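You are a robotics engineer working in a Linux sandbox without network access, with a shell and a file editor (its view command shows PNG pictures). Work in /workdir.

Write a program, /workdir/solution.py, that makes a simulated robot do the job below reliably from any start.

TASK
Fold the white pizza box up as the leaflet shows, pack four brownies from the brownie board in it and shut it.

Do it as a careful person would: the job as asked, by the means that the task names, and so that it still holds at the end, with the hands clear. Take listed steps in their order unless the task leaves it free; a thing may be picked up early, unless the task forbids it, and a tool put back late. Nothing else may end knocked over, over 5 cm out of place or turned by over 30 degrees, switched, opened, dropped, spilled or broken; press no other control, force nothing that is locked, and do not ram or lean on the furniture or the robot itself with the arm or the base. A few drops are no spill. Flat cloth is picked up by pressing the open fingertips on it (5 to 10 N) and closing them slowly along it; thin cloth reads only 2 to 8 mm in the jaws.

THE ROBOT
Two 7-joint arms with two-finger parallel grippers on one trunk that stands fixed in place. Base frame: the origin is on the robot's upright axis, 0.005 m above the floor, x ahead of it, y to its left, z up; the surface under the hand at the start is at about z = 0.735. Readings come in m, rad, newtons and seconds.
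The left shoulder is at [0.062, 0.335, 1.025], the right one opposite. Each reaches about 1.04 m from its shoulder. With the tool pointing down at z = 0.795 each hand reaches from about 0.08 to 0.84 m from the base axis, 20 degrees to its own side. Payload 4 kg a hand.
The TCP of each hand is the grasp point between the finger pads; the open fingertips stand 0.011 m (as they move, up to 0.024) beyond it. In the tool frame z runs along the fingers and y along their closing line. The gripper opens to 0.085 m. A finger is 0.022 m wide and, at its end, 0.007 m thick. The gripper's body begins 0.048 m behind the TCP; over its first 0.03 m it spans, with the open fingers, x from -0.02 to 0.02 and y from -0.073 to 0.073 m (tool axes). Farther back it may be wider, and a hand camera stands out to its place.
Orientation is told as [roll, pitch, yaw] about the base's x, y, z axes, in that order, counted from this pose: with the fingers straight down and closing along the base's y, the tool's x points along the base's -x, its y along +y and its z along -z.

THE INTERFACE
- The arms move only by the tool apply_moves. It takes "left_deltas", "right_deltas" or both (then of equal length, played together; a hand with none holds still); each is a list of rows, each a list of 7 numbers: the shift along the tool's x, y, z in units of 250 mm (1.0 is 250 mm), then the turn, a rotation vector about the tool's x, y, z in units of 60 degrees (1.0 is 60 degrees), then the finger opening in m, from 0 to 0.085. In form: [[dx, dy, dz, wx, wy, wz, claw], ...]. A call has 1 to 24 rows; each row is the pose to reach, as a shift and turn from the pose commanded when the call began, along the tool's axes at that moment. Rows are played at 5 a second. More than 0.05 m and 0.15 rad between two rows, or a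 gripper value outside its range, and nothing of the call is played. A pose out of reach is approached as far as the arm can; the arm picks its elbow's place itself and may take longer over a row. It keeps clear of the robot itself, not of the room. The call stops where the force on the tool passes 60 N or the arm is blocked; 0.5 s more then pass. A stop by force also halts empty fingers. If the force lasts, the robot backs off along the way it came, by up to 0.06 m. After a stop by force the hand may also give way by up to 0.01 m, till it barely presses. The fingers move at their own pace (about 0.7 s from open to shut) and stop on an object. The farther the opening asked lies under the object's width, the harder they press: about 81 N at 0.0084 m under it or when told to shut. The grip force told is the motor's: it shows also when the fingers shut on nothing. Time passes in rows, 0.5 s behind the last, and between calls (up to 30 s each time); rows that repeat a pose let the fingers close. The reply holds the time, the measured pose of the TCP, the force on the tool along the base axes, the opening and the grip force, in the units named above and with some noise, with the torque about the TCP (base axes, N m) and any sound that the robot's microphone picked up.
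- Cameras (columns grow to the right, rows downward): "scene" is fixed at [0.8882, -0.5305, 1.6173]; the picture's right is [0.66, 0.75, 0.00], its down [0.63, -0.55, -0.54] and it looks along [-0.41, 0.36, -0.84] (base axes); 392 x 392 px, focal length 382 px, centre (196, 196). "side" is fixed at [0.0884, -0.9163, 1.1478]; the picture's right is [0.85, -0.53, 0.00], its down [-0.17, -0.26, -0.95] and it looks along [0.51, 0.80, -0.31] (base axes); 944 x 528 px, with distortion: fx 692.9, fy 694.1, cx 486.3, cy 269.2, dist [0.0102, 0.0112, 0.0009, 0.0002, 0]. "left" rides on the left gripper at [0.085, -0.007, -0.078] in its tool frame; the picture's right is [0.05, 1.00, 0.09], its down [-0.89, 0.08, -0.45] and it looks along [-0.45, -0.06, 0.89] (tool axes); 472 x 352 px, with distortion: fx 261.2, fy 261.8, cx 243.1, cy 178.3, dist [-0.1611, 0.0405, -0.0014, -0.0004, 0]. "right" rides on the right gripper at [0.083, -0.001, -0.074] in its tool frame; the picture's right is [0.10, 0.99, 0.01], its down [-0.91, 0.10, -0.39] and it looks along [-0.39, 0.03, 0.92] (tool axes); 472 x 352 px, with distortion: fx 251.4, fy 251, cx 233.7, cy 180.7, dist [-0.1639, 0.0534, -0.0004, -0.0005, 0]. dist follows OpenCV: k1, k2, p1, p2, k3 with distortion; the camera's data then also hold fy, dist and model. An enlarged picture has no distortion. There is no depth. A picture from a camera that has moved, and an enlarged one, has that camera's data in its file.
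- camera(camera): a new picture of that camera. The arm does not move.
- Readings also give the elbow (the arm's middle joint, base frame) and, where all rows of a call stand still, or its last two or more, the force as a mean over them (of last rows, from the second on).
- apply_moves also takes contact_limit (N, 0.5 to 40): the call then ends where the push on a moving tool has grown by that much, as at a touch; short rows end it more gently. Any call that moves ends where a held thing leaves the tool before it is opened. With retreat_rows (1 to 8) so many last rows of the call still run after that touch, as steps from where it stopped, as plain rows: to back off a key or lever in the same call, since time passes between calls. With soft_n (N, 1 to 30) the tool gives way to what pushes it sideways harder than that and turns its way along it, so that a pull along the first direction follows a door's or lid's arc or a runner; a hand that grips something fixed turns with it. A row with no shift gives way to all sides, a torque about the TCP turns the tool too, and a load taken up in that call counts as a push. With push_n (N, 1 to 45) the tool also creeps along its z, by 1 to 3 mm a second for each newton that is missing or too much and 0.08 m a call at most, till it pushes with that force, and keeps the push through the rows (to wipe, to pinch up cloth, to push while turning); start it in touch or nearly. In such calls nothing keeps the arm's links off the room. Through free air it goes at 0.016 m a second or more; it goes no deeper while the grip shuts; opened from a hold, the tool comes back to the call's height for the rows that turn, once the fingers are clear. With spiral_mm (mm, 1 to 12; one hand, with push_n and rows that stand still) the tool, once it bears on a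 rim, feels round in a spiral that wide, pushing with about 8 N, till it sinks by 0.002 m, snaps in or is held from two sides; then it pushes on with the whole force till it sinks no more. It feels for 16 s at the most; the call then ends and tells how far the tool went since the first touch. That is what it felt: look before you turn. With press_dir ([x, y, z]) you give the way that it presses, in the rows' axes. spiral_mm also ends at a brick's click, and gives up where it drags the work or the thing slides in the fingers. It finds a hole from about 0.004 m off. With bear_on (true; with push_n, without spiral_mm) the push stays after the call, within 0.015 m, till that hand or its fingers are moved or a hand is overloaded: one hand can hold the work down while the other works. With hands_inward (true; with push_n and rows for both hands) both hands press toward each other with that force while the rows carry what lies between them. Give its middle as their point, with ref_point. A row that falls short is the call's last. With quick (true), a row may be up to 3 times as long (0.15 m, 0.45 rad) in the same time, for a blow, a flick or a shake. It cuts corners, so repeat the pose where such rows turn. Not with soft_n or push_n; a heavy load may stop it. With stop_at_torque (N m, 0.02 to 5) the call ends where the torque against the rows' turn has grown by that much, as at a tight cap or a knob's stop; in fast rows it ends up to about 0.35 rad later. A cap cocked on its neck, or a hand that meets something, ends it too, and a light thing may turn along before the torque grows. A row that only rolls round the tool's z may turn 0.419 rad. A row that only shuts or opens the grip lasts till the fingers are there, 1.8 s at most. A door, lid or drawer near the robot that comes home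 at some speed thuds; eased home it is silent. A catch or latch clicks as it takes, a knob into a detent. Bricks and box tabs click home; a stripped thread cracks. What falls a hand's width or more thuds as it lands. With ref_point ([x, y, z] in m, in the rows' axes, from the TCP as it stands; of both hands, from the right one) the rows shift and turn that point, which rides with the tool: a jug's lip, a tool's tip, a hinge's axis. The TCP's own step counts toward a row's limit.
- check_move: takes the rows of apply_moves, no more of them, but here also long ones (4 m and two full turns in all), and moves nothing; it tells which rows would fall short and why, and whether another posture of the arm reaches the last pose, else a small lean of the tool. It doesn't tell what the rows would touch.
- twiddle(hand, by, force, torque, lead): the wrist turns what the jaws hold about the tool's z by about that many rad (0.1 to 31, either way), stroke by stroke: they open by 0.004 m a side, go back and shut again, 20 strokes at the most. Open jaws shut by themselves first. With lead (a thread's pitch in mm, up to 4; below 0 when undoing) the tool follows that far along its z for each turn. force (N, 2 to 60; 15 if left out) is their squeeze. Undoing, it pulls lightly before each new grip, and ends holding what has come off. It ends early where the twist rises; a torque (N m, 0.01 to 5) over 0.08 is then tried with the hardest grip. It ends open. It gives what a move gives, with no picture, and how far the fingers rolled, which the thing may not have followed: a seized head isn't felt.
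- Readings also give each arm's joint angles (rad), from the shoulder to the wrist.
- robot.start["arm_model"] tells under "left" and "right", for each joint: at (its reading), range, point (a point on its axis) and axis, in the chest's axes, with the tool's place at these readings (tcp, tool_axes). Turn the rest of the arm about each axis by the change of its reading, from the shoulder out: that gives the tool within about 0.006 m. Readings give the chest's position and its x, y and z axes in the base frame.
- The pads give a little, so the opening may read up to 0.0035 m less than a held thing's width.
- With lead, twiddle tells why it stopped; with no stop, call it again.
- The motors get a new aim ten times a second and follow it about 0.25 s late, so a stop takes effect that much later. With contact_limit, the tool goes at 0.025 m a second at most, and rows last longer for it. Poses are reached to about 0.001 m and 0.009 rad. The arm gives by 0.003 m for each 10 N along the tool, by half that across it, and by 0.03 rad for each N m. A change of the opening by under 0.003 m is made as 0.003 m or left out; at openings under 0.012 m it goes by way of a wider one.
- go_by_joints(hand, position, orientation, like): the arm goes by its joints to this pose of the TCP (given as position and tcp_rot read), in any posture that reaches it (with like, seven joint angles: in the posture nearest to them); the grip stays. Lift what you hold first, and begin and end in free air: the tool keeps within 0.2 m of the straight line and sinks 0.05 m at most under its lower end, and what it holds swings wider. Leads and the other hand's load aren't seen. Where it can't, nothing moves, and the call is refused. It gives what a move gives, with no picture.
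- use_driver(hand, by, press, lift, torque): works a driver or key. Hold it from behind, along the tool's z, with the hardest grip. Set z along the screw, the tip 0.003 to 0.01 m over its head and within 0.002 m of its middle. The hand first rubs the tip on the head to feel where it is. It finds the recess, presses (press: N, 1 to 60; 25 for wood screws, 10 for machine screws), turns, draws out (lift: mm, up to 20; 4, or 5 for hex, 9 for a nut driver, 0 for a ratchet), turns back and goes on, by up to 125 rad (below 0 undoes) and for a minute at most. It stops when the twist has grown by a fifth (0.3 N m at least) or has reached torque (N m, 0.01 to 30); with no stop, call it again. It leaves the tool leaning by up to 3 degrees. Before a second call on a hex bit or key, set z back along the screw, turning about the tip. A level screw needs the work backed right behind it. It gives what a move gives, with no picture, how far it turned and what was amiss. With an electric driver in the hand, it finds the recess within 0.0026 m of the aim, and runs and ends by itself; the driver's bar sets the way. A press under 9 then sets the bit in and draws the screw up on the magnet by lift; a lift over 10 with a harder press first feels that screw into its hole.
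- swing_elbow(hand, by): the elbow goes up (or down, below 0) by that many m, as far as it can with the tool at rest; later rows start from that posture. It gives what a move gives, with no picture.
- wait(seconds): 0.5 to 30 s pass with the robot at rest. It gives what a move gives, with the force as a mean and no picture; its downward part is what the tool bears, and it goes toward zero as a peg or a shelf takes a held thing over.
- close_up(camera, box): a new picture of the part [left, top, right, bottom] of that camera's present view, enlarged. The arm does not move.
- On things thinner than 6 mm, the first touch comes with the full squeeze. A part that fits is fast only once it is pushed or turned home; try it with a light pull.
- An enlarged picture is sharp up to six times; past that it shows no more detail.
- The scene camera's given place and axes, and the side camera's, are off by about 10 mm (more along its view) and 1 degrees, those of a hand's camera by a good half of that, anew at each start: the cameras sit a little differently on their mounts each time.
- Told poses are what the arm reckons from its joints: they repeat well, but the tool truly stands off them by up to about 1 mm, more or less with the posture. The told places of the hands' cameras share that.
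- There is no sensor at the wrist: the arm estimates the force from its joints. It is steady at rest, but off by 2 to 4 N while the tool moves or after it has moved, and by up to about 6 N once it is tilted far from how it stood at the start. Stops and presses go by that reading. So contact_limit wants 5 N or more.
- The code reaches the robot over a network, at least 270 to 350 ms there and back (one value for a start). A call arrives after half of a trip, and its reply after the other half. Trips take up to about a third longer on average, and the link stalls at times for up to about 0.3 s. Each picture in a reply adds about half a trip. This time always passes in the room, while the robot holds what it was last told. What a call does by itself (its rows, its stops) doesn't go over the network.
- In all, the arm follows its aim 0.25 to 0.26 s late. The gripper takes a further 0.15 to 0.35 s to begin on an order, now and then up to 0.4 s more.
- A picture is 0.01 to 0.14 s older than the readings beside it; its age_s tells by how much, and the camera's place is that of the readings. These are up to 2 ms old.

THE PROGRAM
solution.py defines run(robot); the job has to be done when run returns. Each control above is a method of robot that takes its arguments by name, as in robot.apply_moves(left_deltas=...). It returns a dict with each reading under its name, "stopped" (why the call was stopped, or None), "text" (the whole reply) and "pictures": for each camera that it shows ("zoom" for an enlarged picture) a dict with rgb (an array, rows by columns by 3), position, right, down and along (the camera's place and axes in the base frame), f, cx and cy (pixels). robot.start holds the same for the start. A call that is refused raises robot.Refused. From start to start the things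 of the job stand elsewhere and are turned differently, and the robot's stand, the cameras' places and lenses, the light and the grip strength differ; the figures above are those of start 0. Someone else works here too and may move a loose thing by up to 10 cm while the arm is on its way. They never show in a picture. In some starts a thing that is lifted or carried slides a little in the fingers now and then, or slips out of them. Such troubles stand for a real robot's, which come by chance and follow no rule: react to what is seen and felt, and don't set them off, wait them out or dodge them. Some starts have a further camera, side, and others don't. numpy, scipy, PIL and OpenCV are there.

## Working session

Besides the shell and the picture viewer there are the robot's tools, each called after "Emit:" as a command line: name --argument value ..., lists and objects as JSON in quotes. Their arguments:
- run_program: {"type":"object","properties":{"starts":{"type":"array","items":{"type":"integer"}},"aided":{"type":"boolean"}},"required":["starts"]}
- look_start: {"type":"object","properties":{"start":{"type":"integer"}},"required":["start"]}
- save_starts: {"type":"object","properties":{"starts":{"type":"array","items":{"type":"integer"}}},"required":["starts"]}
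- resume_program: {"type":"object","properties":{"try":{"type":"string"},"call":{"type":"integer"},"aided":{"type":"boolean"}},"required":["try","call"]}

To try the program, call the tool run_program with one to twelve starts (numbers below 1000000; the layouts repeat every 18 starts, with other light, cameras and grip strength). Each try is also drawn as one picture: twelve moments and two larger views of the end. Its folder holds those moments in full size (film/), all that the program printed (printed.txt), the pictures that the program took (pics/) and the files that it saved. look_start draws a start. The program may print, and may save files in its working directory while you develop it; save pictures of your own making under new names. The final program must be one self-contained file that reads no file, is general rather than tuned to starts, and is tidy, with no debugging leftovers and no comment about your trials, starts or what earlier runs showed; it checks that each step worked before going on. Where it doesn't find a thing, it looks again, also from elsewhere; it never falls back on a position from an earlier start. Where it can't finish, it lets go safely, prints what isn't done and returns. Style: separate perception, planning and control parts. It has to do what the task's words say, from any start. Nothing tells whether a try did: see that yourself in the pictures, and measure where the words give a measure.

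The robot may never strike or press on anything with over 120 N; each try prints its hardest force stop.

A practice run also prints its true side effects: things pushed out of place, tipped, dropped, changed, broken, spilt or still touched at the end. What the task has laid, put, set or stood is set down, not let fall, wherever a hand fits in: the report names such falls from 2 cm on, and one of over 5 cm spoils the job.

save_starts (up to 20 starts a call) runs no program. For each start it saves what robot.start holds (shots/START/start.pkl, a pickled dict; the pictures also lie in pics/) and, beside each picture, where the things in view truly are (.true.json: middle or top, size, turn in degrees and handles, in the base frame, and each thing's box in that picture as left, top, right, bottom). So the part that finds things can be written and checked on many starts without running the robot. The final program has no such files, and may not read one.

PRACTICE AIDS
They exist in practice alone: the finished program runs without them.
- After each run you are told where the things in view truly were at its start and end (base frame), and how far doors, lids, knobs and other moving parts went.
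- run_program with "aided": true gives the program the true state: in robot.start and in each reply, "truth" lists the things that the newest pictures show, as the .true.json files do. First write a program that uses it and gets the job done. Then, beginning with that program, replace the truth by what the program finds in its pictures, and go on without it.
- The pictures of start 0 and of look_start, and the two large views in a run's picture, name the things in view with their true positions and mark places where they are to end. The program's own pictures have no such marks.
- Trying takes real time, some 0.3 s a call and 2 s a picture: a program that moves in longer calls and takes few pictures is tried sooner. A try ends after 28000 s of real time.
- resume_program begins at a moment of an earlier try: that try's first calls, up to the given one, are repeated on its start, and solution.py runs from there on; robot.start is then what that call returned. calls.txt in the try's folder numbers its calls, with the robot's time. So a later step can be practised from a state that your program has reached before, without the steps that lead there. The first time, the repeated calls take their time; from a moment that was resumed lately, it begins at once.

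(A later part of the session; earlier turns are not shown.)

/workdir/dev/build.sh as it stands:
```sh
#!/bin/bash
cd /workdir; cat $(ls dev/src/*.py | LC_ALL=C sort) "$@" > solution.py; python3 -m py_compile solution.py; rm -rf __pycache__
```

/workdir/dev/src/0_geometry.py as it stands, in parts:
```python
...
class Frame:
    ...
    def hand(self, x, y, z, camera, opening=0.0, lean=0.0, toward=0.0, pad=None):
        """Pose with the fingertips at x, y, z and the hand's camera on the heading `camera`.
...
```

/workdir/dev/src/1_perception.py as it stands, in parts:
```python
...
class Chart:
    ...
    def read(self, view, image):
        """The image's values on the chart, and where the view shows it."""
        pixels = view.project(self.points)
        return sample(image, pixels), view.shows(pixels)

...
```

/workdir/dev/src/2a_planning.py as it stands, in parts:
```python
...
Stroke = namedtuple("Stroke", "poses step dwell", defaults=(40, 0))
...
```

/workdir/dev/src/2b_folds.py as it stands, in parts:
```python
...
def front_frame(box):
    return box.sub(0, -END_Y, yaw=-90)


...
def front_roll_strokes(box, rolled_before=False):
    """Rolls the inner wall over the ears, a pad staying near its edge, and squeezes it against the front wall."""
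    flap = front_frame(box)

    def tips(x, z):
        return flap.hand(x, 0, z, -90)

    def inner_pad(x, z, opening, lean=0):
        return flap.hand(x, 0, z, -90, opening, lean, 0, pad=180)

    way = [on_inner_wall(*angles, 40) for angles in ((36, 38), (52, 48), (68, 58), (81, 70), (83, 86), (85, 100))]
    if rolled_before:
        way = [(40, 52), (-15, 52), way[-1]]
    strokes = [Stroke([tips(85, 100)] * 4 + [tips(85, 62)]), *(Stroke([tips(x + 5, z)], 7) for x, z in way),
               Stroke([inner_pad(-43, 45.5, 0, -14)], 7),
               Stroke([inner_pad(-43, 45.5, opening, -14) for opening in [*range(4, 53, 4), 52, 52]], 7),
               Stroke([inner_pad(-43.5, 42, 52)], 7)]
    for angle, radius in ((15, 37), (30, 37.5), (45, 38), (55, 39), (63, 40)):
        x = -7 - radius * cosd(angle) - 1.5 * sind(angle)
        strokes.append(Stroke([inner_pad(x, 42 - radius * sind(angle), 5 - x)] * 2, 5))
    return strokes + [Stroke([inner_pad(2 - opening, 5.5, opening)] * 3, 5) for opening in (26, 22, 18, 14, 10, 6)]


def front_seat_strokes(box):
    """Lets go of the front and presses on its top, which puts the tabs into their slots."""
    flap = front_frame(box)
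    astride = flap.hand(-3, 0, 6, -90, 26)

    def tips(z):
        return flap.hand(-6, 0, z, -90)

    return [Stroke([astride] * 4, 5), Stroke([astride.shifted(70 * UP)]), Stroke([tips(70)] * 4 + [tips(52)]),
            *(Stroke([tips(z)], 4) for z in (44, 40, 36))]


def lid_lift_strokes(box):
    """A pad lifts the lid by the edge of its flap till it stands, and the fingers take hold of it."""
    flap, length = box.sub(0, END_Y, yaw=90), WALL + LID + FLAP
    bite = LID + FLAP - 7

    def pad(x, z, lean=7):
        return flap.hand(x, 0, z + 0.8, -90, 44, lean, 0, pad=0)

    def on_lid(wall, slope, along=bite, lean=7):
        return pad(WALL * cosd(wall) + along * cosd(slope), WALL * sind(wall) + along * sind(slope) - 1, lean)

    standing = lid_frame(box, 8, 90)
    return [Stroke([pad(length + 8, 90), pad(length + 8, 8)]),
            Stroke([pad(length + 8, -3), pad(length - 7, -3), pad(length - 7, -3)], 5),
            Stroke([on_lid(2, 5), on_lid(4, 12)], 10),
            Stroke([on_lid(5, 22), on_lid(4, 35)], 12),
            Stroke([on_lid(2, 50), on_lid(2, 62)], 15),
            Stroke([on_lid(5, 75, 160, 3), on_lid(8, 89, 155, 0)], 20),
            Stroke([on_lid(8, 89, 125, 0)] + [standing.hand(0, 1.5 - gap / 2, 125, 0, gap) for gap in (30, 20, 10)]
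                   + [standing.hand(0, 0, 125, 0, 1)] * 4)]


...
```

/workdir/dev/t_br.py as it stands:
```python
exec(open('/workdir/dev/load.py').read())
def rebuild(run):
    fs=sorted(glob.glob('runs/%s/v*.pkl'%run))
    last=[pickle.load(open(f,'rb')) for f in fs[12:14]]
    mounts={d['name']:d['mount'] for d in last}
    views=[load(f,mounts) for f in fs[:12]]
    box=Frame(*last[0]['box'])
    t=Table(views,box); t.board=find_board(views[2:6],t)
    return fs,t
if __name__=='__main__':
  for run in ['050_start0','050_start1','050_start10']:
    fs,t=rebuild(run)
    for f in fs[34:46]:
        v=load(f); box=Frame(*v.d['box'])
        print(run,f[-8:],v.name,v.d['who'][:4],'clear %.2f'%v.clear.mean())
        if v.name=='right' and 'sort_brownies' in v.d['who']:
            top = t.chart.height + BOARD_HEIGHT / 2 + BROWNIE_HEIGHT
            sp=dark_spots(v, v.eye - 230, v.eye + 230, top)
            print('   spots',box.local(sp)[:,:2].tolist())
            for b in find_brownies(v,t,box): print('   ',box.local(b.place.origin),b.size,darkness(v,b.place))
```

```bash
cd /workdir && tail -n +12 runs/054_start6/log.txt | cut -c1-160 | paste - - | sed 's/e([^)]*)//g'; python3 dev/resume.py 050_6 24 "$(sed s/DY/-3.5/ /tmp/code.txt)" "['lid']"
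```

```text
c10 t326 v0 play r w0.0 g29  FW=88 IW=11 RFE=96 WT=66	   tips [-29.6   0.2  55.2] cmd [-28.7   0.   53.3] f [ 1.9 -1.9  7. ]
c11 t327 v0 play r w0.0 g26  IW=26 LFE=99 WT=63	   tips [-32.4   0.2  48.3] cmd [-31.2  -0.   42.3] f [ 1.6  3.  10. ]
c12 t328 v0 play r w0.0 g28  RFE=99	   tips [-42.8   0.2  48.1] cmd [-43.   -0.   45.5] f [2.1 0.1 6.3]
c13 t332 v0 play r w52.7 g0  IW=23 WT=67	   tips [-19.5   0.1  53.6] cmd [-17.8  -0.   51.8] f [-1.7 -1.8  6.4]
c14 t333 v0 play r w52.7 g0  IW=27 LS=85 RS=85	   tips [-17.4   0.1  43.3] cmd [-17.5  -0.   42. ] f [-1.2  0.6  5. ]
c15 t335 v0 play r w48.3 g1  IW=40	   tips [-20.5   0.   34.9] cmd [-19.1   0.   32.4] f [-1.5  1.7  7.4]
c16 t336 v0 play r w45.6 g0  IW=43 LFE=94 RFE=94 WT=78	   tips [-18.3   0.   24.9] cmd [-17.6  -0.   23.2] f [-0.5  1.4  7.5]
c17 t338 v0 play r w39.9 g1  IW=52 WT=81	   tips [-15.6  -0.   17.6] cmd [-15.    0.   15.1] f [-1.   0.7  7.1]
c18 t339 v0 play r w36.7 g4  IW=55 LFE=89 RFE=89	   tips [-14.6   0.1  11. ] cmd [-12.8   0.   10.1] f [-0.7  0.1  5.8]
  ! c19 stopped in row 2 (right hand): the held thing left the tool; the commanded pose is now the measured one 	c20 t341 v0 play r w32.8 g4  IW=65
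   tips [-12.5   0.4   6.3] cmd [-10.7  -0.    6.4] f [-2.4 -0.6  1.7]	  ! c21 stopped in row 3 (right hand): the held thing left the tool; the commanded pose is now the measured one 
c22 t344 v0 play r w27.3 g1  IW=82 WT=73	   tips [-8.5  0.2  5.8] cmd [-11.   -0.    5.5] f [1.4 0.9 2.7]
c23 t346 v0 play r w23.1 g4  IW=91 WT=68	   tips [-6.6  0.1  5.3] cmd [-9.  -0.   5.5] f [ 1.6 -0.6  2.6]
c24 t348 v0 play r w18.9 g2  IW=98	   tips [-5.2  0.3  5.6] cmd [-7.   0.   5.5] f [ 1.2 -1.7  1.4]
  ! c25 stopped in row 3 (right hand): the held thing left the tool; the commanded pose is now the measured one 	c26 t350 v0 play r w14.1 g3  IW=103
   tips [-2.8  0.4  5.4] cmd [-5.   0.   5.5] f [1.8 3.  1. ]	c27 t352 v0 play r w11.5 g7  IW=106
   tips [-1.8  0.1  5.3] cmd [-3.  -0.   5.5] f [2.  1.5 1.1]	c28 t353 v0 play r w9.2 g15  IW=110
   tips [-0.8  0.4  5.5] cmd [-1.  -0.   5.5] f [1.1 2.  2.5]	c29 t355 v0 play r w26.9 g1  IW=97 WT=63
   tips [-4.  -0.8  6.4] cmd [-3.  0.  6.] f [-1.3 -3.1  1.9]	c30 t356 v0 play r w26.5 g0  FW=52 IW=61 LS=83 RS=83 WT=46
   tips [-2.9 -0.6 76.1] cmd [-3.  0. 76.] f [-1.1 -0.1  0.7]	c31 t358 v0 play r w0.0 g28  IW=65 WT=48
   tips [-6.1 -0.2 52.7] cmd [-6. -0. 52.] f [ 1.3 -0.7  1.4]	c32 t359 v0 play r w0.0 g29  IW=70 LS=86 RFE=91 RS=86
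   tips [-7.6 -0.5 48.8] cmd [-6. -0. 44.] f [-2.   0.1  9.5]	c33 t360 v0 play r w0.0 g25  IW=72 RS=88
   tips [-8.2 -0.6 46.7] cmd [-6. -0. 40.] f [-0.6  2.  11.3]	c34 t361 v0 play r w0.0 g25  FW=54 LFE=93 LS=89
   tips [-9.2 -0.5 46.2] cmd [-6. -0. 36.] f [-1.4  2.9 15.9]	END FW=54 IW=72 LBE=92 LFE=93 LS=89 RBE=92 RFE=91 RS=88 WT=48
([502.4279346945005, 189.17630930024887, 749.0674101582517], -104.48691653208)
```

Emit:
resume_program --try "050_start6" --call 131 --aided true

```text
start 6: the program ran to its end; ended at 359 s after 31 calls; force stops 0; side effects: treat box is still touched; treat box inner is still touched; picture: runs/055_start6/film.png
truly, at the start (base frame, m): white pizza box middle [0.448, 0.12, 0.751], turned -92.0 degrees; brownie middle [0.544, -0.19, 0.774], turned 114.0 degrees; white pizza box inside top [0.449, 0.12, 0.752], turned -92.0 degrees; brownie middle [0.49, -0.095, 0.774], turned -130.0 degrees; brownie middle [0.573, -0.098, 0.774], turned 163.0 degrees; brownie middle [0.454, -0.197, 0.774], turned -45.0 degrees; white pizza box back wall middle [0.546, 0.117, 0.751], turned to -0.0 degrees (shut 90.0, open 0.0); white pizza box left back ear middle [0.548, 0.225, 0.751], turned to 0.0 degrees (shut 90.0, open 0.0); white pizza box left side middle [0.451, 0.228, 0.751], turned to 0.0 degrees (shut 90.0, open 0.0); white pizza box lid middle [0.639, 0.115, 0.751], turned to 0.0 degrees (shut 90.0, open 0.0); brownie board middle [0.516, -0.144, 0.755], turned 165.0 degrees; white pizza box left lid wing middle [0.645, 0.213, 0.751], turned to 0.0 degrees (shut 90.0, open 0.0); white pizza box right back ear middle [0.542, 0.009, 0.751], turned to 0.0 degrees (shut 90.0, open 0.0); white pizza box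 right side middle [0.445, 0.012, 0.751], turned to 0.0 degrees (shut 90.0, open 0.0); white pizza box front wall middle [0.349, 0.123, 0.751], turned to -0.0 degrees (shut 90.0, open 0.0); white pizza box right lid wing middle [0.639, 0.016, 0.751], turned to 0.0 degrees (shut 90.0, open 0.0)
truly, at the end (base frame, m): white pizza box middle [0.5, 0.19, 0.751], turned -105.0 degrees; brownie middle [0.544, -0.19, 0.774], turned 114.0 degrees; white pizza box inside top [0.502, 0.19, 0.752], turned -105.0 degrees; brownie middle [0.49, -0.095, 0.774], turned -130.0 degrees; brownie middle [0.573, -0.098, 0.774], turned 163.0 degrees; brownie middle [0.454, -0.197, 0.774], turned -45.0 degrees; white pizza box inner wall middle [0.424, 0.21, 0.793], turned to 49.3 degrees (shut 90.0, open 0.0); white pizza box wall top middle [0.402, 0.216, 0.787], turned to 72.2 degrees (shut 90.0, open 0.0); white pizza box left back ear middle [0.586, 0.232, 0.772], turned to 92.6 degrees (shut 90.0, open 0.0); white pizza box front wall middle [0.413, 0.213, 0.768], turned to 50.9 degrees (shut 90.0, open 0.0); white pizza box left side middle [0.522, 0.274, 0.773], turned to 89.9 degrees (shut 90.0, open 0.0); white pizza box back wall middle [0.595, 0.165, 0.751], turned to 0.0 degrees (shut 90.0, open 0.0); white pizza box right front ear middle [0.415, 0.151, 0.772], turned to 91.7 degrees (shut 90.0, open 0.0); white pizza box left front ear middle [0.445, 0.266, 0.772], turned to 91.7 degrees (shut 90.0, open 0.0); white pizza box right back ear middle [0.554, 0.112, 0.772], turned to 92.4 degrees (shut 90.0, open 0.0); white pizza box right side middle [0.478, 0.107, 0.773], turned to 89.8 degrees (shut 90.0, open 0.0)
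truly, parts that move: white pizza box back wall turns from 90 (shut) to 0 (open) degrees: -0 at the start, -0 to -0 on the way, 0 at the end; white pizza box left back ear turns from 90 (shut) to 0 (open) degrees: 0 at the start, 0 to 92.6 on the way, 92.6 at the end; white pizza box left side turns from 90 (shut) to 0 (open) degrees: 0 at the start, 0 to 91.9 on the way, 89.9 at the end; white pizza box lid turns from 90 (shut) to 0 (open) degrees: 0 at the start, 0 to 0 on the way, 0 at the end; white pizza box left lid wing turns from 90 (shut) to 0 (open) degrees: 0 at the start, 0 to 0 on the way, 0 at the end; white pizza box right back ear turns from 90 (shut) to 0 (open) degrees: 0 at the start, 0 to 92.4 on the way, 92.4 at the end; white pizza box right side turns from 90 (shut) to 0 (open) degrees: 0 at the start, 0 to 90.9 on the way, 89.8 at the end; white pizza box front wall turns from 90 (shut) to 0 (open) degrees: -0 at the start, -0 to 91 on the way, 50.9 at the end
```

```bash
cd /workdir && tail -n +12 runs/055_start6/log.txt | cut -c1-160 | paste - - | sed 's/e([^)]*)//g'
```

```text
c10 t327 v0 play r w0.0 g28  IW=9 WT=70	   tips [-30.    0.3  55.9] cmd [-28.7   0.   53.3] f [0.7 0.8 6.3]
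c11 t328 v0 play r w0.0 g26  FW=86 IW=12 LFE=98 LS=87 RFE=97 RS=87 WT=81	   tips [-33.    0.2  47. ] cmd [-31.2  -0.   42.3] f [0.3 1.8 7.9]
c12 t329 v0 play r w0.0 g29  FW=91 IW=9 LFE=101 RFE=100	   tips [-43.5   0.8  47.5] cmd [-43.   -0.   45.5] f [1.7 0.6 5.2]
c13 t333 v0 play r w52.5 g0  RFE=96	   tips [-19.7   0.4  53.4] cmd [-17.8  -0.   51.8] f [-2.4  0.3  4.8]
c14 t334 v0 play r w52.7 g1  IW=12	   tips [-18.9   0.1  44.5] cmd [-17.5  -0.   42. ] f [-1.6  0.4  5.8]
c15 t335 v0 play r w48.7 g1  LFE=97 LS=91 RS=90 WT=94	   tips [-19.8   0.3  34.7] cmd [-19.1   0.   32.4] f [-0.3  1.   5.7]
c16 t337 v0 play r w45.1 g1  IW=22	   tips [-19.6   0.4  28.2] cmd [-17.6  -0.   23.2] f [-2.1  1.9  9.5]
c17 t338 v0 play r w40.3 g1  IW=35 LFE=92 RFE=91 WT=98	   tips [-16.1   0.   18.5] cmd [-15.    0.   15.1] f [-0.6  1.5  6.9]
c18 t340 v0 play r w35.9 g1  IW=45	   tips [-14.2   0.1  13.8] cmd [-12.8   0.   10.1] f [-1.7  1.7  7.8]
c19 t341 v0 play r w31.9 g1  IW=51	   tips [-13.   -0.1   9.7] cmd [-10.7  -0.    6.4] f [-1.3  0.3  7.6]
c20 t343 v0 play r w26.5 g1  IW=55 LFE=90	   tips [-13.4   0.    8.3] cmd [-11.   -0.    5.5] f [-2.4 -0.3  6.5]
c21 t344 v0 play r w25.2 g9  IW=58	   tips [-13.3  -0.    8.2] cmd [-9.  -0.   5.5] f [-3.5 -0.2  4.6]
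c22 t346 v0 play r w23.5 g19  FW=88 IW=61	   tips [-12.4  -0.    8.5] cmd [-7.   0.   5.5] f [-5.6 -3.5  5.5]
c23 t348 v0 play r w22.9 g32  IW=65 WT=93	   tips [-12.1  -0.1   8.7] cmd [-5.   0.   5.5] f [-7.4 -2.7  6.3]
c24 t349 v0 play r w22.5 g30  	   tips [-11.8  -0.3   8.7] cmd [-3.  -0.   5.5] f [-8.7 -4.   5.8]
c25 t350 v0 play r w22.1 g28  IW=70 WT=90	   tips [-11.4  -0.3   8.8] cmd [-1.  -0.   5.5] f [-10.3  -1.1   5.1]
c26 t352 v0 play r w26.5 g2  	   tips [-8.5 -0.1  9. ] cmd [-3.  0.  6.] f [-4.9 -2.5  5. ]
c27 t353 v0 play r w25.6 g0  FW=51 IW=38 LS=83 RFE=88 RS=83 WT=57	   tips [-3.   0.5 75.9] cmd [-3.  0. 76.] f [ 0.2 -0.4  0.5]
c28 t355 v0 play r w0.0 g28  IW=43 WT=67	   tips [-6.4  0.8 52.8] cmd [-6.  0. 52.] f [0.6 0.2 2.7]
c29 t356 v0 play r w0.0 g29  IW=46	   tips [-7.8 -0.  49.8] cmd [-6.  0. 44.] f [-0.9  1.9  9. ]
c30 t357 v0 play r w0.0 g29  IW=49 LS=89 RFE=91 RS=89 WT=72	   tips [-7.6 -0.3 46. ] cmd [-6.  0. 40.] f [-0.8  1.5 10.2]
c31 t358 v0 play r w0.0 g25  	   tips [-7.6 -0.3 45.8] cmd [-6.  0. 36.] f [-0.   3.7 15.3]
END FW=51 IW=49 LBE=92 LFE=90 LS=89 RBE=92 RFE=91 RS=89 WT=72	
```

```bash
cd /workdir && python3 - <<'EOF'
p='dev/src/2b_folds.py'; s=open(p).read()
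s=s.replace('''    return strokes + [Stroke([inner_pad(2 - opening, 5.5, opening)] * 3, 5) for opening in (26, 22, 18, 14, 10, 6)]
''','''    # Leaning outward lifts the tabs over the floor.
    return strokes + [Stroke([inner_pad(2 - opening, 8, opening, lean)] * 3, 5)
                      for opening, lean in ((26, 0), (22, 1), (18, 3), (14, 5), (10, 7), (6, 0))]
''')
a=s.index('def front_seat_strokes'); b=s.index('def lid_lift_strokes')
s=s[:a]+'''def front_seat_strokes(box):
    """The inner pad draws the tabs down into their slots and lets go; a push on the top clicks them home."""
    flap = front_frame(box)

    def inner_pad(x, z, opening):
        return flap.hand(x, 0, z, -90, opening, pad=180)

    def tips(z):
        return flap.hand(-6, 0, z, -90)

    return [Stroke([inner_pad(-2, 8, 15)] * 3 + [inner_pad(-2, 0, 15)] * 3 + [inner_pad(-11, 1, 15)], 2),
            Stroke([inner_pad(-16, 6, 26)] * 3 + [inner_pad(-16, 76, 26)]), Stroke([tips(70)] * 4 + [tips(52)]),
            *(Stroke([tips(z)], 4) for z in (44, 40, 36))]


'''+s[b:]
open(p,'w').write(s)
EOF
python3 dev/resume.py 050_6 24 "$(sed s/DY/0/ /tmp/code.txt)" "['lid']"
```

```text
([502.4279346945005, 189.17630930024887, 749.0674101582517], -104.48691653208)
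```

Emit:
resume_program --try "050_start6" --call 131 --aided true

```text
start 6: the program ran to its end; ended at 363 s after 32 calls; force stops 0; side effects: treat box is still touched; treat box roll is still touched; picture: runs/056_start6/film.png
truly, at the start (base frame, m): white pizza box middle [0.448, 0.12, 0.751], turned -92.0 degrees; brownie middle [0.544, -0.19, 0.774], turned 114.0 degrees; white pizza box inside top [0.449, 0.12, 0.752], turned -92.0 degrees; brownie middle [0.49, -0.095, 0.774], turned -130.0 degrees; brownie middle [0.573, -0.098, 0.774], turned 163.0 degrees; brownie middle [0.454, -0.197, 0.774], turned -45.0 degrees; white pizza box back wall middle [0.546, 0.117, 0.751], turned to -0.0 degrees (shut 90.0, open 0.0); white pizza box left back ear middle [0.548, 0.225, 0.751], turned to 0.0 degrees (shut 90.0, open 0.0); white pizza box left side middle [0.451, 0.228, 0.751], turned to 0.0 degrees (shut 90.0, open 0.0); white pizza box lid middle [0.639, 0.115, 0.751], turned to 0.0 degrees (shut 90.0, open 0.0); brownie board middle [0.516, -0.144, 0.755], turned 165.0 degrees; white pizza box left lid wing middle [0.645, 0.213, 0.751], turned to 0.0 degrees (shut 90.0, open 0.0); white pizza box right back ear middle [0.542, 0.009, 0.751], turned to 0.0 degrees (shut 90.0, open 0.0); white pizza box right side middle [0.445, 0.012, 0.751], turned to 0.0 degrees (shut 90.0, open 0.0); white pizza box front wall middle [0.349, 0.123, 0.751], turned to -0.0 degrees (shut 90.0, open 0.0); white pizza box right lid wing middle [0.639, 0.016, 0.751], turned to 0.0 degrees (shut 90.0, open 0.0)
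truly, at the end (base frame, m): white pizza box middle [0.501, 0.19, 0.751], turned -105.0 degrees; brownie middle [0.544, -0.19, 0.774], turned 114.0 degrees; white pizza box inside top [0.503, 0.189, 0.752], turned -105.0 degrees; brownie middle [0.49, -0.095, 0.774], turned -130.0 degrees; brownie middle [0.573, -0.098, 0.774], turned 163.0 degrees; brownie middle [0.454, -0.197, 0.774], turned -45.0 degrees; white pizza box wall top middle [0.431, 0.209, 0.794], turned to 80.8 degrees (shut 90.0, open 0.0); white pizza box inner wall middle [0.434, 0.208, 0.774], turned to 98.2 degrees (shut 90.0, open 0.0); white pizza box left back ear middle [0.587, 0.232, 0.773], turned to 92.6 degrees (shut 90.0, open 0.0); white pizza box front wall middle [0.427, 0.209, 0.773], turned to 89.9 degrees (shut 90.0, open 0.0); white pizza box left side middle [0.524, 0.274, 0.773], turned to 88.6 degrees (shut 90.0, open 0.0); white pizza box back wall middle [0.596, 0.165, 0.751], turned to 0.0 degrees (shut 90.0, open 0.0); white pizza box right front ear middle [0.415, 0.151, 0.773], turned to 90.0 degrees (shut 90.0, open 0.0); white pizza box left front ear middle [0.446, 0.267, 0.773], turned to 90.0 degrees (shut 90.0, open 0.0); white pizza box right back ear middle [0.555, 0.111, 0.773], turned to 92.4 degrees (shut 90.0, open 0.0); white pizza box right side middle [0.479, 0.106, 0.773], turned to 88.6 degrees (shut 90.0, open 0.0)
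truly, parts that move: white pizza box back wall turns from 90 (shut) to 0 (open) degrees: -0 at the start, -0 to 0.3 on the way, 0 at the end; white pizza box left back ear turns from 90 (shut) to 0 (open) degrees: 0 at the start, 0 to 92.6 on the way, 92.6 at the end; white pizza box left side turns from 90 (shut) to 0 (open) degrees: 0 at the start, 0 to 89.1 on the way, 88.6 at the end; white pizza box lid turns from 90 (shut) to 0 (open) degrees: 0 at the start, 0 to 0 on the way, 0 at the end; white pizza box left lid wing turns from 90 (shut) to 0 (open) degrees: 0 at the start, 0 to 0 on the way, 0 at the end; white pizza box right back ear turns from 90 (shut) to 0 (open) degrees: 0 at the start, 0 to 92.4 on the way, 92.4 at the end; white pizza box right side turns from 90 (shut) to 0 (open) degrees: 0 at the start, 0 to 89.1 on the way, 88.6 at the end; white pizza box front wall turns from 90 (shut) to 0 (open) degrees: -0 at the start, -0 to 91.1 on the way, 89.9 at the end
```

```bash
cd /workdir && grep -v "left the tool" runs/056_start6/log.txt | tail -n +28 | cut -c1-160 | sed 's/e([^)]*)//g; s/ v0 play r//' | tr -s ' ' | tr '\n' ' ' | sed 's/ c\([0-9]\)/\nc\1/g'; python3 dev/resume.py 050_6 24 "$(sed s/DY/-3.5/ /tmp/code.txt)" "['lid']"
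```

```text
c18 t339 w35.7 g0 LFE=90 LS=89 RFE=90 RS=89 WT=90  tips [-13.7 0. 12.3] cmd [-12.8 0. 10.1] f [-0. 0.1 5.3]
c19 t340 w32.8 g2   tips [-12.9 0.6 6.2] cmd [-10.7 -0. 6.4] f [-2.8 -2.3 4.1]
c21 t344 w26.9 g2 IW=73 WT=82  tips [-11.1 -0.1 7.2] cmd [-11. -0. 8.] f [-1.5 -0.6 -0.4]
c22 t345 w21.6 g3 IW=79  tips [-8.6 0.2 7.3] cmd [-9. -0. 7.8] f [-0.2 -0.9 1.6]
c23 t347 w19.5 g5 IW=82  tips [-7.7 -0. 7.5] cmd [-7. 0. 7.5] f [-3.3 -2.5 1.7]
c24 t348 w18.9 g17   tips [-7.3 0. 7.4] cmd [-5. -0. 7.4] f [-2.9 0.6 1.1]
c25 t350 w15.1 g20 IW=97 WT=73  tips [-5.7 0.4 7.7] cmd [-3. -0. 7.4] f [-6.4 -1.6 1.6]
c26 t351 w10.7 g35 IW=107 WT=69  tips [-3.3 0.4 8.5] cmd [-1. -0. 8.] f [-5.2 -1.4 5.2]
c27 t355 w15.1 g0 WT=74  tips [-1.2 0. 3. ] cmd [-3.5 0. 1. ] f [ 1.1 -0.2 4.9]
c28 t357 w26.0 g0 IW=104  tips [-2.8 0.3 75.4] cmd [-3. 0. 76.] f [-0. 0.1 0. ]
c29 t359 w0.0 g27   tips [-6.2 0.3 51.6] cmd [-6. -0. 52.] f [-0.4 -0.4 4. ]
c30 t360 w0.0 g27   tips [-6. -0. 47.3] cmd [-6. -0. 44.] f [1.7 0.7 7.9]  !
c31 click, click
c31 t361 w0.0 g27 IW=98 WT=80  tips [-6.2 -0.3 46.6] cmd [-6. -0. 40.] f [ 0.9 2.9 13.1]
c32 t362 w0.0 g27   tips [-6.4 -0.2 46.5] cmd [-6. -0. 36.] f [ 1.6 5. 17.8] END FW=90 IW=98 LBE=92 LFE=90 LS=89 RBE=92 RFE=90 RS=89 WT=80 ([502.4279346945005, 189.17630930024887, 749.0674101582517], -104.48691653208)
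```

Emit:
resume_program --try "050_start6" --call 131 --aided true

```text
start 6: the program ran to its end; ended at 362 s after 31 calls; force stops 0; side effects: treat box is still touched; treat box inner is still touched; picture: runs/057_start6/film.png
truly, at the start (base frame, m): white pizza box middle [0.448, 0.12, 0.751], turned -92.0 degrees; brownie middle [0.544, -0.19, 0.774], turned 114.0 degrees; white pizza box inside top [0.449, 0.12, 0.752], turned -92.0 degrees; brownie middle [0.49, -0.095, 0.774], turned -130.0 degrees; brownie middle [0.573, -0.098, 0.774], turned 163.0 degrees; brownie middle [0.454, -0.197, 0.774], turned -45.0 degrees; white pizza box back wall middle [0.546, 0.117, 0.751], turned to -0.0 degrees (shut 90.0, open 0.0); white pizza box left back ear middle [0.548, 0.225, 0.751], turned to 0.0 degrees (shut 90.0, open 0.0); white pizza box left side middle [0.451, 0.228, 0.751], turned to 0.0 degrees (shut 90.0, open 0.0); white pizza box lid middle [0.639, 0.115, 0.751], turned to 0.0 degrees (shut 90.0, open 0.0); brownie board middle [0.516, -0.144, 0.755], turned 165.0 degrees; white pizza box left lid wing middle [0.645, 0.213, 0.751], turned to 0.0 degrees (shut 90.0, open 0.0); white pizza box right back ear middle [0.542, 0.009, 0.751], turned to 0.0 degrees (shut 90.0, open 0.0); white pizza box right side middle [0.445, 0.012, 0.751], turned to 0.0 degrees (shut 90.0, open 0.0); white pizza box front wall middle [0.349, 0.123, 0.751], turned to -0.0 degrees (shut 90.0, open 0.0); white pizza box right lid wing middle [0.639, 0.016, 0.751], turned to 0.0 degrees (shut 90.0, open 0.0)
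truly, at the end (base frame, m): white pizza box middle [0.5, 0.19, 0.751], turned -105.0 degrees; brownie middle [0.544, -0.19, 0.774], turned 114.0 degrees; white pizza box inside top [0.502, 0.19, 0.752], turned -105.0 degrees; brownie middle [0.49, -0.095, 0.774], turned -130.0 degrees; brownie middle [0.573, -0.098, 0.774], turned 163.0 degrees; brownie middle [0.454, -0.197, 0.774], turned -45.0 degrees; white pizza box inner wall middle [0.425, 0.21, 0.793], turned to 54.1 degrees (shut 90.0, open 0.0); white pizza box wall top middle [0.403, 0.216, 0.788], turned to 67.6 degrees (shut 90.0, open 0.0); white pizza box left back ear middle [0.586, 0.232, 0.772], turned to 92.6 degrees (shut 90.0, open 0.0); white pizza box front wall middle [0.413, 0.213, 0.768], turned to 53.0 degrees (shut 90.0, open 0.0); white pizza box left side middle [0.522, 0.274, 0.773], turned to 89.9 degrees (shut 90.0, open 0.0); white pizza box back wall middle [0.595, 0.165, 0.751], turned to 0.0 degrees (shut 90.0, open 0.0); white pizza box right front ear middle [0.415, 0.151, 0.772], turned to 92.7 degrees (shut 90.0, open 0.0); white pizza box left front ear middle [0.445, 0.266, 0.772], turned to 91.8 degrees (shut 90.0, open 0.0); white pizza box right back ear middle [0.554, 0.112, 0.772], turned to 92.4 degrees (shut 90.0, open 0.0); white pizza box right side middle [0.478, 0.107, 0.773], turned to 89.9 degrees (shut 90.0, open 0.0)
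truly, parts that move: white pizza box back wall turns from 90 (shut) to 0 (open) degrees: -0 at the start, -0 to -0 on the way, 0 at the end; white pizza box left back ear turns from 90 (shut) to 0 (open) degrees: 0 at the start, 0 to 92.6 on the way, 92.6 at the end; white pizza box left side turns from 90 (shut) to 0 (open) degrees: 0 at the start, 0 to 91.8 on the way, 89.9 at the end; white pizza box lid turns from 90 (shut) to 0 (open) degrees: 0 at the start, 0 to 0 on the way, 0 at the end; white pizza box left lid wing turns from 90 (shut) to 0 (open) degrees: 0 at the start, 0 to 0 on the way, 0 at the end; white pizza box right back ear turns from 90 (shut) to 0 (open) degrees: 0 at the start, 0 to 92.4 on the way, 92.4 at the end; white pizza box right side turns from 90 (shut) to 0 (open) degrees: 0 at the start, 0 to 91.1 on the way, 89.9 at the end; white pizza box front wall turns from 90 (shut) to 0 (open) degrees: -0 at the start, -0 to 91.1 on the way, 53 at the end
```

```bash
cd /workdir && grep -v "left the tool" runs/057_start6/log.txt | tail -n +28 | cut -c1-160 | sed 's/e([^)]*)//g; s/ v0 play r//' | tr -s ' ' | tr '\n' ' ' | sed 's/ c\([0-9]\)/\nc\1/g'
```

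```text
c18 t340 w35.7 g0 IW=45  tips [-13.8 -0. 13.6] cmd [-12.8 0. 10.1] f [-2.3 -0.5 7.7]
c19 t341 w31.9 g0 IW=52  tips [-12.7 0.1 9.3] cmd [-10.7 -0. 6.4] f [-2. -1.1 7.2]
c20 t342 w26.5 g1 IW=55 LFE=89 RFE=89  tips [-14.3 -0.1 8.9] cmd [-11. -0. 8.] f [-3.4 -2.8 3.1]
c21 t344 w24.8 g9 IW=58  tips [-13.4 -0. 8.2] cmd [-9. -0. 7.8] f [-4.8 -3. 2.5]
c22 t346 w23.1 g19 FW=88 IW=62 WT=95  tips [-12.5 0. 8.4] cmd [-7. 0. 7.5] f [-8. -2.7 2. ]
c23 t347 w22.5 g32   tips [-12.1 0.2 9. ] cmd [-5. -0. 7.4] f [-8.9 -1.3 2.7]
c24 t349 w20.8 g33 IW=72 WT=88  tips [-11.1 0.1 9.1] cmd [-3. -0. 7.4] f [-9.5 -1.7 4.2]
c25 t350 w20.4 g31   tips [-10.5 -0. 10.3] cmd [-1. -0. 8.] f [-7.7 -0. 3. ]
c26 t354 w19.5 g16 IW=78 WT=85  tips [-9.8 0. 10.2] cmd [-3.5 0. 1. ] f [-3. 4.3 14.2]
c27 t357 w25.6 g0 FW=52 IW=44 LS=83 RS=83 WT=57  tips [-4.2 0.6 75.1] cmd [-3. 0. 76.] f [0.4 0.7 2.9]
c28 t359 w0.0 g28 IW=48 WT=64  tips [-6.4 0.6 52.1] cmd [-6. 0. 52.] f [-0.5 -1.8 4. ]
c29 t360 w0.0 g28 IW=51  tips [-8. 0.3 49.1] cmd [-6. 0. 44.] f [ 1.3 1.4 10.9]
c30 t361 w0.0 g25 IW=54 LS=89 RFE=92 RS=89 WT=67  tips [-8.4 0.6 45.6] cmd [-6. 0. 40.] f [-0.8 3. 11.3]
c31 t362 w0.0 g25   tips [-8.4 0.6 45.5] cmd [-6. 0. 36.] f [ 0.2 5.4 16.5] END FW=52 IW=54 LBE=92 LFE=89 LS=89 RBE=92 RFE=92 RS=89 WT=67 
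```

```bash
cd /workdir && head -3 runs/057_start6/calls.txt; tail -8 runs/057_start6/calls.txt; python3 dev/resume.py 050_6 24 'j.box=j.box.sub(0,-3.5); F=front_frame(j.box)
def st(): p=A.pose("right"); log("   tips",F.local(p.tips),"f",A.force("right")@F.axes)
for k in range(3):
    x,_,z=F.local(A.pose("right").tips)
    for lean in (0,6,12,0):
        A.play("right",[Stroke([F.hand(-2,0,z+4,-90,4,lean,0)]*2,5)]); st()
    if A.pose("right").opening<11.5: break
for s in front_seat_strokes(j.box): A.play("right",[s]); st()' "['lid']"
```

```text
1 8.4 s go_by_joints
2 17.8 s go_by_joints
3 19.5 s apply_moves
155 349.4 s apply_moves
156 350.7 s apply_moves
157 354.9 s apply_moves
158 357.4 s apply_moves
159 359.2 s apply_moves
160 360.4 s apply_moves
161 361.4 s apply_moves
162 362.3 s apply_moves
([502.4279346945005, 189.17630930024887, 749.0674101582517], -104.48691653208)
```

Emit:
resume_program --try "057_start6" --call 156 --aided true

```text
start 6: the program ran to its end; ended at 369 s after 10 calls; force stops 0; side effects: treat box is still touched; treat box roll is still touched; picture: runs/058_start6/film.png
truly, at the start (base frame, m): white pizza box middle [0.448, 0.12, 0.751], turned -92.0 degrees; brownie middle [0.544, -0.19, 0.774], turned 114.0 degrees; white pizza box inside top [0.449, 0.12, 0.752], turned -92.0 degrees; brownie middle [0.49, -0.095, 0.774], turned -130.0 degrees; brownie middle [0.573, -0.098, 0.774], turned 163.0 degrees; brownie middle [0.454, -0.197, 0.774], turned -45.0 degrees; white pizza box back wall middle [0.546, 0.117, 0.751], turned to -0.0 degrees (shut 90.0, open 0.0); white pizza box left back ear middle [0.548, 0.225, 0.751], turned to 0.0 degrees (shut 90.0, open 0.0); white pizza box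 left side middle [0.451, 0.228, 0.751], turned to 0.0 degrees (shut 90.0, open 0.0); white pizza box lid middle [0.639, 0.115, 0.751], turned to 0.0 degrees (shut 90.0, open 0.0); brownie board middle [0.516, -0.144, 0.755], turned 165.0 degrees; white pizza box left lid wing middle [0.645, 0.213, 0.751], turned to 0.0 degrees (shut 90.0, open 0.0); white pizza box right back ear middle [0.542, 0.009, 0.751], turned to 0.0 degrees (shut 90.0, open 0.0); white pizza box right side middle [0.445, 0.012, 0.751], turned to 0.0 degrees (shut 90.0, open 0.0); white pizza box front wall middle [0.349, 0.123, 0.751], turned to -0.0 degrees (shut 90.0, open 0.0); white pizza box right lid wing middle [0.639, 0.016, 0.751], turned to 0.0 degrees (shut 90.0, open 0.0)
truly, at the end (base frame, m): white pizza box middle [0.499, 0.19, 0.751], turned -105.0 degrees; brownie middle [0.544, -0.19, 0.774], turned 114.0 degrees; white pizza box inside top [0.5, 0.19, 0.752], turned -105.0 degrees; brownie middle [0.49, -0.095, 0.774], turned -130.0 degrees; brownie middle [0.573, -0.098, 0.774], turned 163.0 degrees; brownie middle [0.454, -0.197, 0.774], turned -45.0 degrees; white pizza box wall top middle [0.428, 0.209, 0.795], turned to 80.1 degrees (shut 90.0, open 0.0); white pizza box inner wall middle [0.431, 0.208, 0.774], turned to 98.8 degrees (shut 90.0, open 0.0); white pizza box front wall middle [0.425, 0.21, 0.773], turned to 89.5 degrees (shut 90.0, open 0.0); white pizza box left back ear middle [0.585, 0.232, 0.773], turned to 92.6 degrees (shut 90.0, open 0.0); white pizza box left side middle [0.521, 0.274, 0.773], turned to 88.6 degrees (shut 90.0, open 0.0); white pizza box back wall middle [0.594, 0.165, 0.751], turned to 0.1 degrees (shut 90.0, open 0.0); white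 pizza box right front ear middle [0.412, 0.151, 0.773], turned to 89.5 degrees (shut 90.0, open 0.0); white pizza box left front ear middle [0.443, 0.267, 0.773], turned to 89.5 degrees (shut 90.0, open 0.0); white pizza box right back ear middle [0.552, 0.111, 0.773], turned to 92.4 degrees (shut 90.0, open 0.0); white pizza box right side middle [0.476, 0.106, 0.773], turned to 88.6 degrees (shut 90.0, open 0.0)
truly, parts that move: white pizza box back wall turns from 90 (shut) to 0 (open) degrees: -0 at the start, -0 to 0.1 on the way, 0.1 at the end; white pizza box left back ear turns from 90 (shut) to 0 (open) degrees: 0 at the start, 0 to 92.6 on the way, 92.6 at the end; white pizza box left side turns from 90 (shut) to 0 (open) degrees: 0 at the start, 0 to 91.8 on the way, 88.6 at the end; white pizza box lid turns from 90 (shut) to 0 (open) degrees: 0 at the start, 0 to 0 on the way, 0 at the end; white pizza box left lid wing turns from 90 (shut) to 0 (open) degrees: 0 at the start, 0 to 0 on the way, 0 at the end; white pizza box right back ear turns from 90 (shut) to 0 (open) degrees: 0 at the start, 0 to 92.4 on the way, 92.4 at the end; white pizza box right side turns from 90 (shut) to 0 (open) degrees: 0 at the start, 0 to 91.1 on the way, 88.6 at the end; white pizza box front wall turns from 90 (shut) to 0 (open) degrees: -0 at the start, -0 to 91.1 on the way, 89.5 at the end
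```

```bash
cd /workdir && grep -v "left the tool" runs/058_start6/log.txt | cut -c1-160 | sed 's/e([^)]*)//g; s/ v0 play r//' | tr -s ' ' | tr '\n' ' ' | sed 's/ c\([0-9]\)/\nc\1/g'
```

```text
c1 t352 w19.5 g29 FW=88 IW=78 LBE=92 LFE=89 LS=88 RBE=92 RFE=89 RS=88 WT=85  tips [-9.6 0.3 10.3] f [-15.1 -5.1 -4.5]
c2 t353 w14.5 g31 IW=98 WT=73  tips [-7. 0.6 10.6] f [-15.8 -3.7 -2.6]
c3 t355 w14.1 g29 IW=103 WT=69  tips [-6.6 0.6 10.8] f [-17.2 -2. -2.4]
c4 t357 w9.2 g27 IW=109  tips [-3.5 0.5 11.3] f [-12. -3.6 -1.4]
c5 t361 w16.0 g2 IW=102 WT=77  tips [-0.2 -0.2 4.7] f [-5.8 0.8 7.3]
c6 t364 w26.0 g0   tips [ 3.6 -0.4 74. ] f [-0.2 0. 1.2]
c7 t366 w0.0 g27   tips [ 1.5 0.1 50. ] f [0.3 0.5 1.8]
c8 t367 w0.0 g27   tips [ 1.8 0.3 46. ] f [0.5 1.2 7.2]
c9 t368 w0.0 g27   tips [ 1.8 0.2 45.5] f [ 0.6 3.2 12.8]
c10 t369 w0.0 g27 IW=99  tips [ 1.5 0.1 45.3] f [ 1.3 5.5 18.5] END FW=88 IW=99 LBE=92 LFE=89 LS=88 RBE=92 RFE=89 RS=88 WT=77 
```

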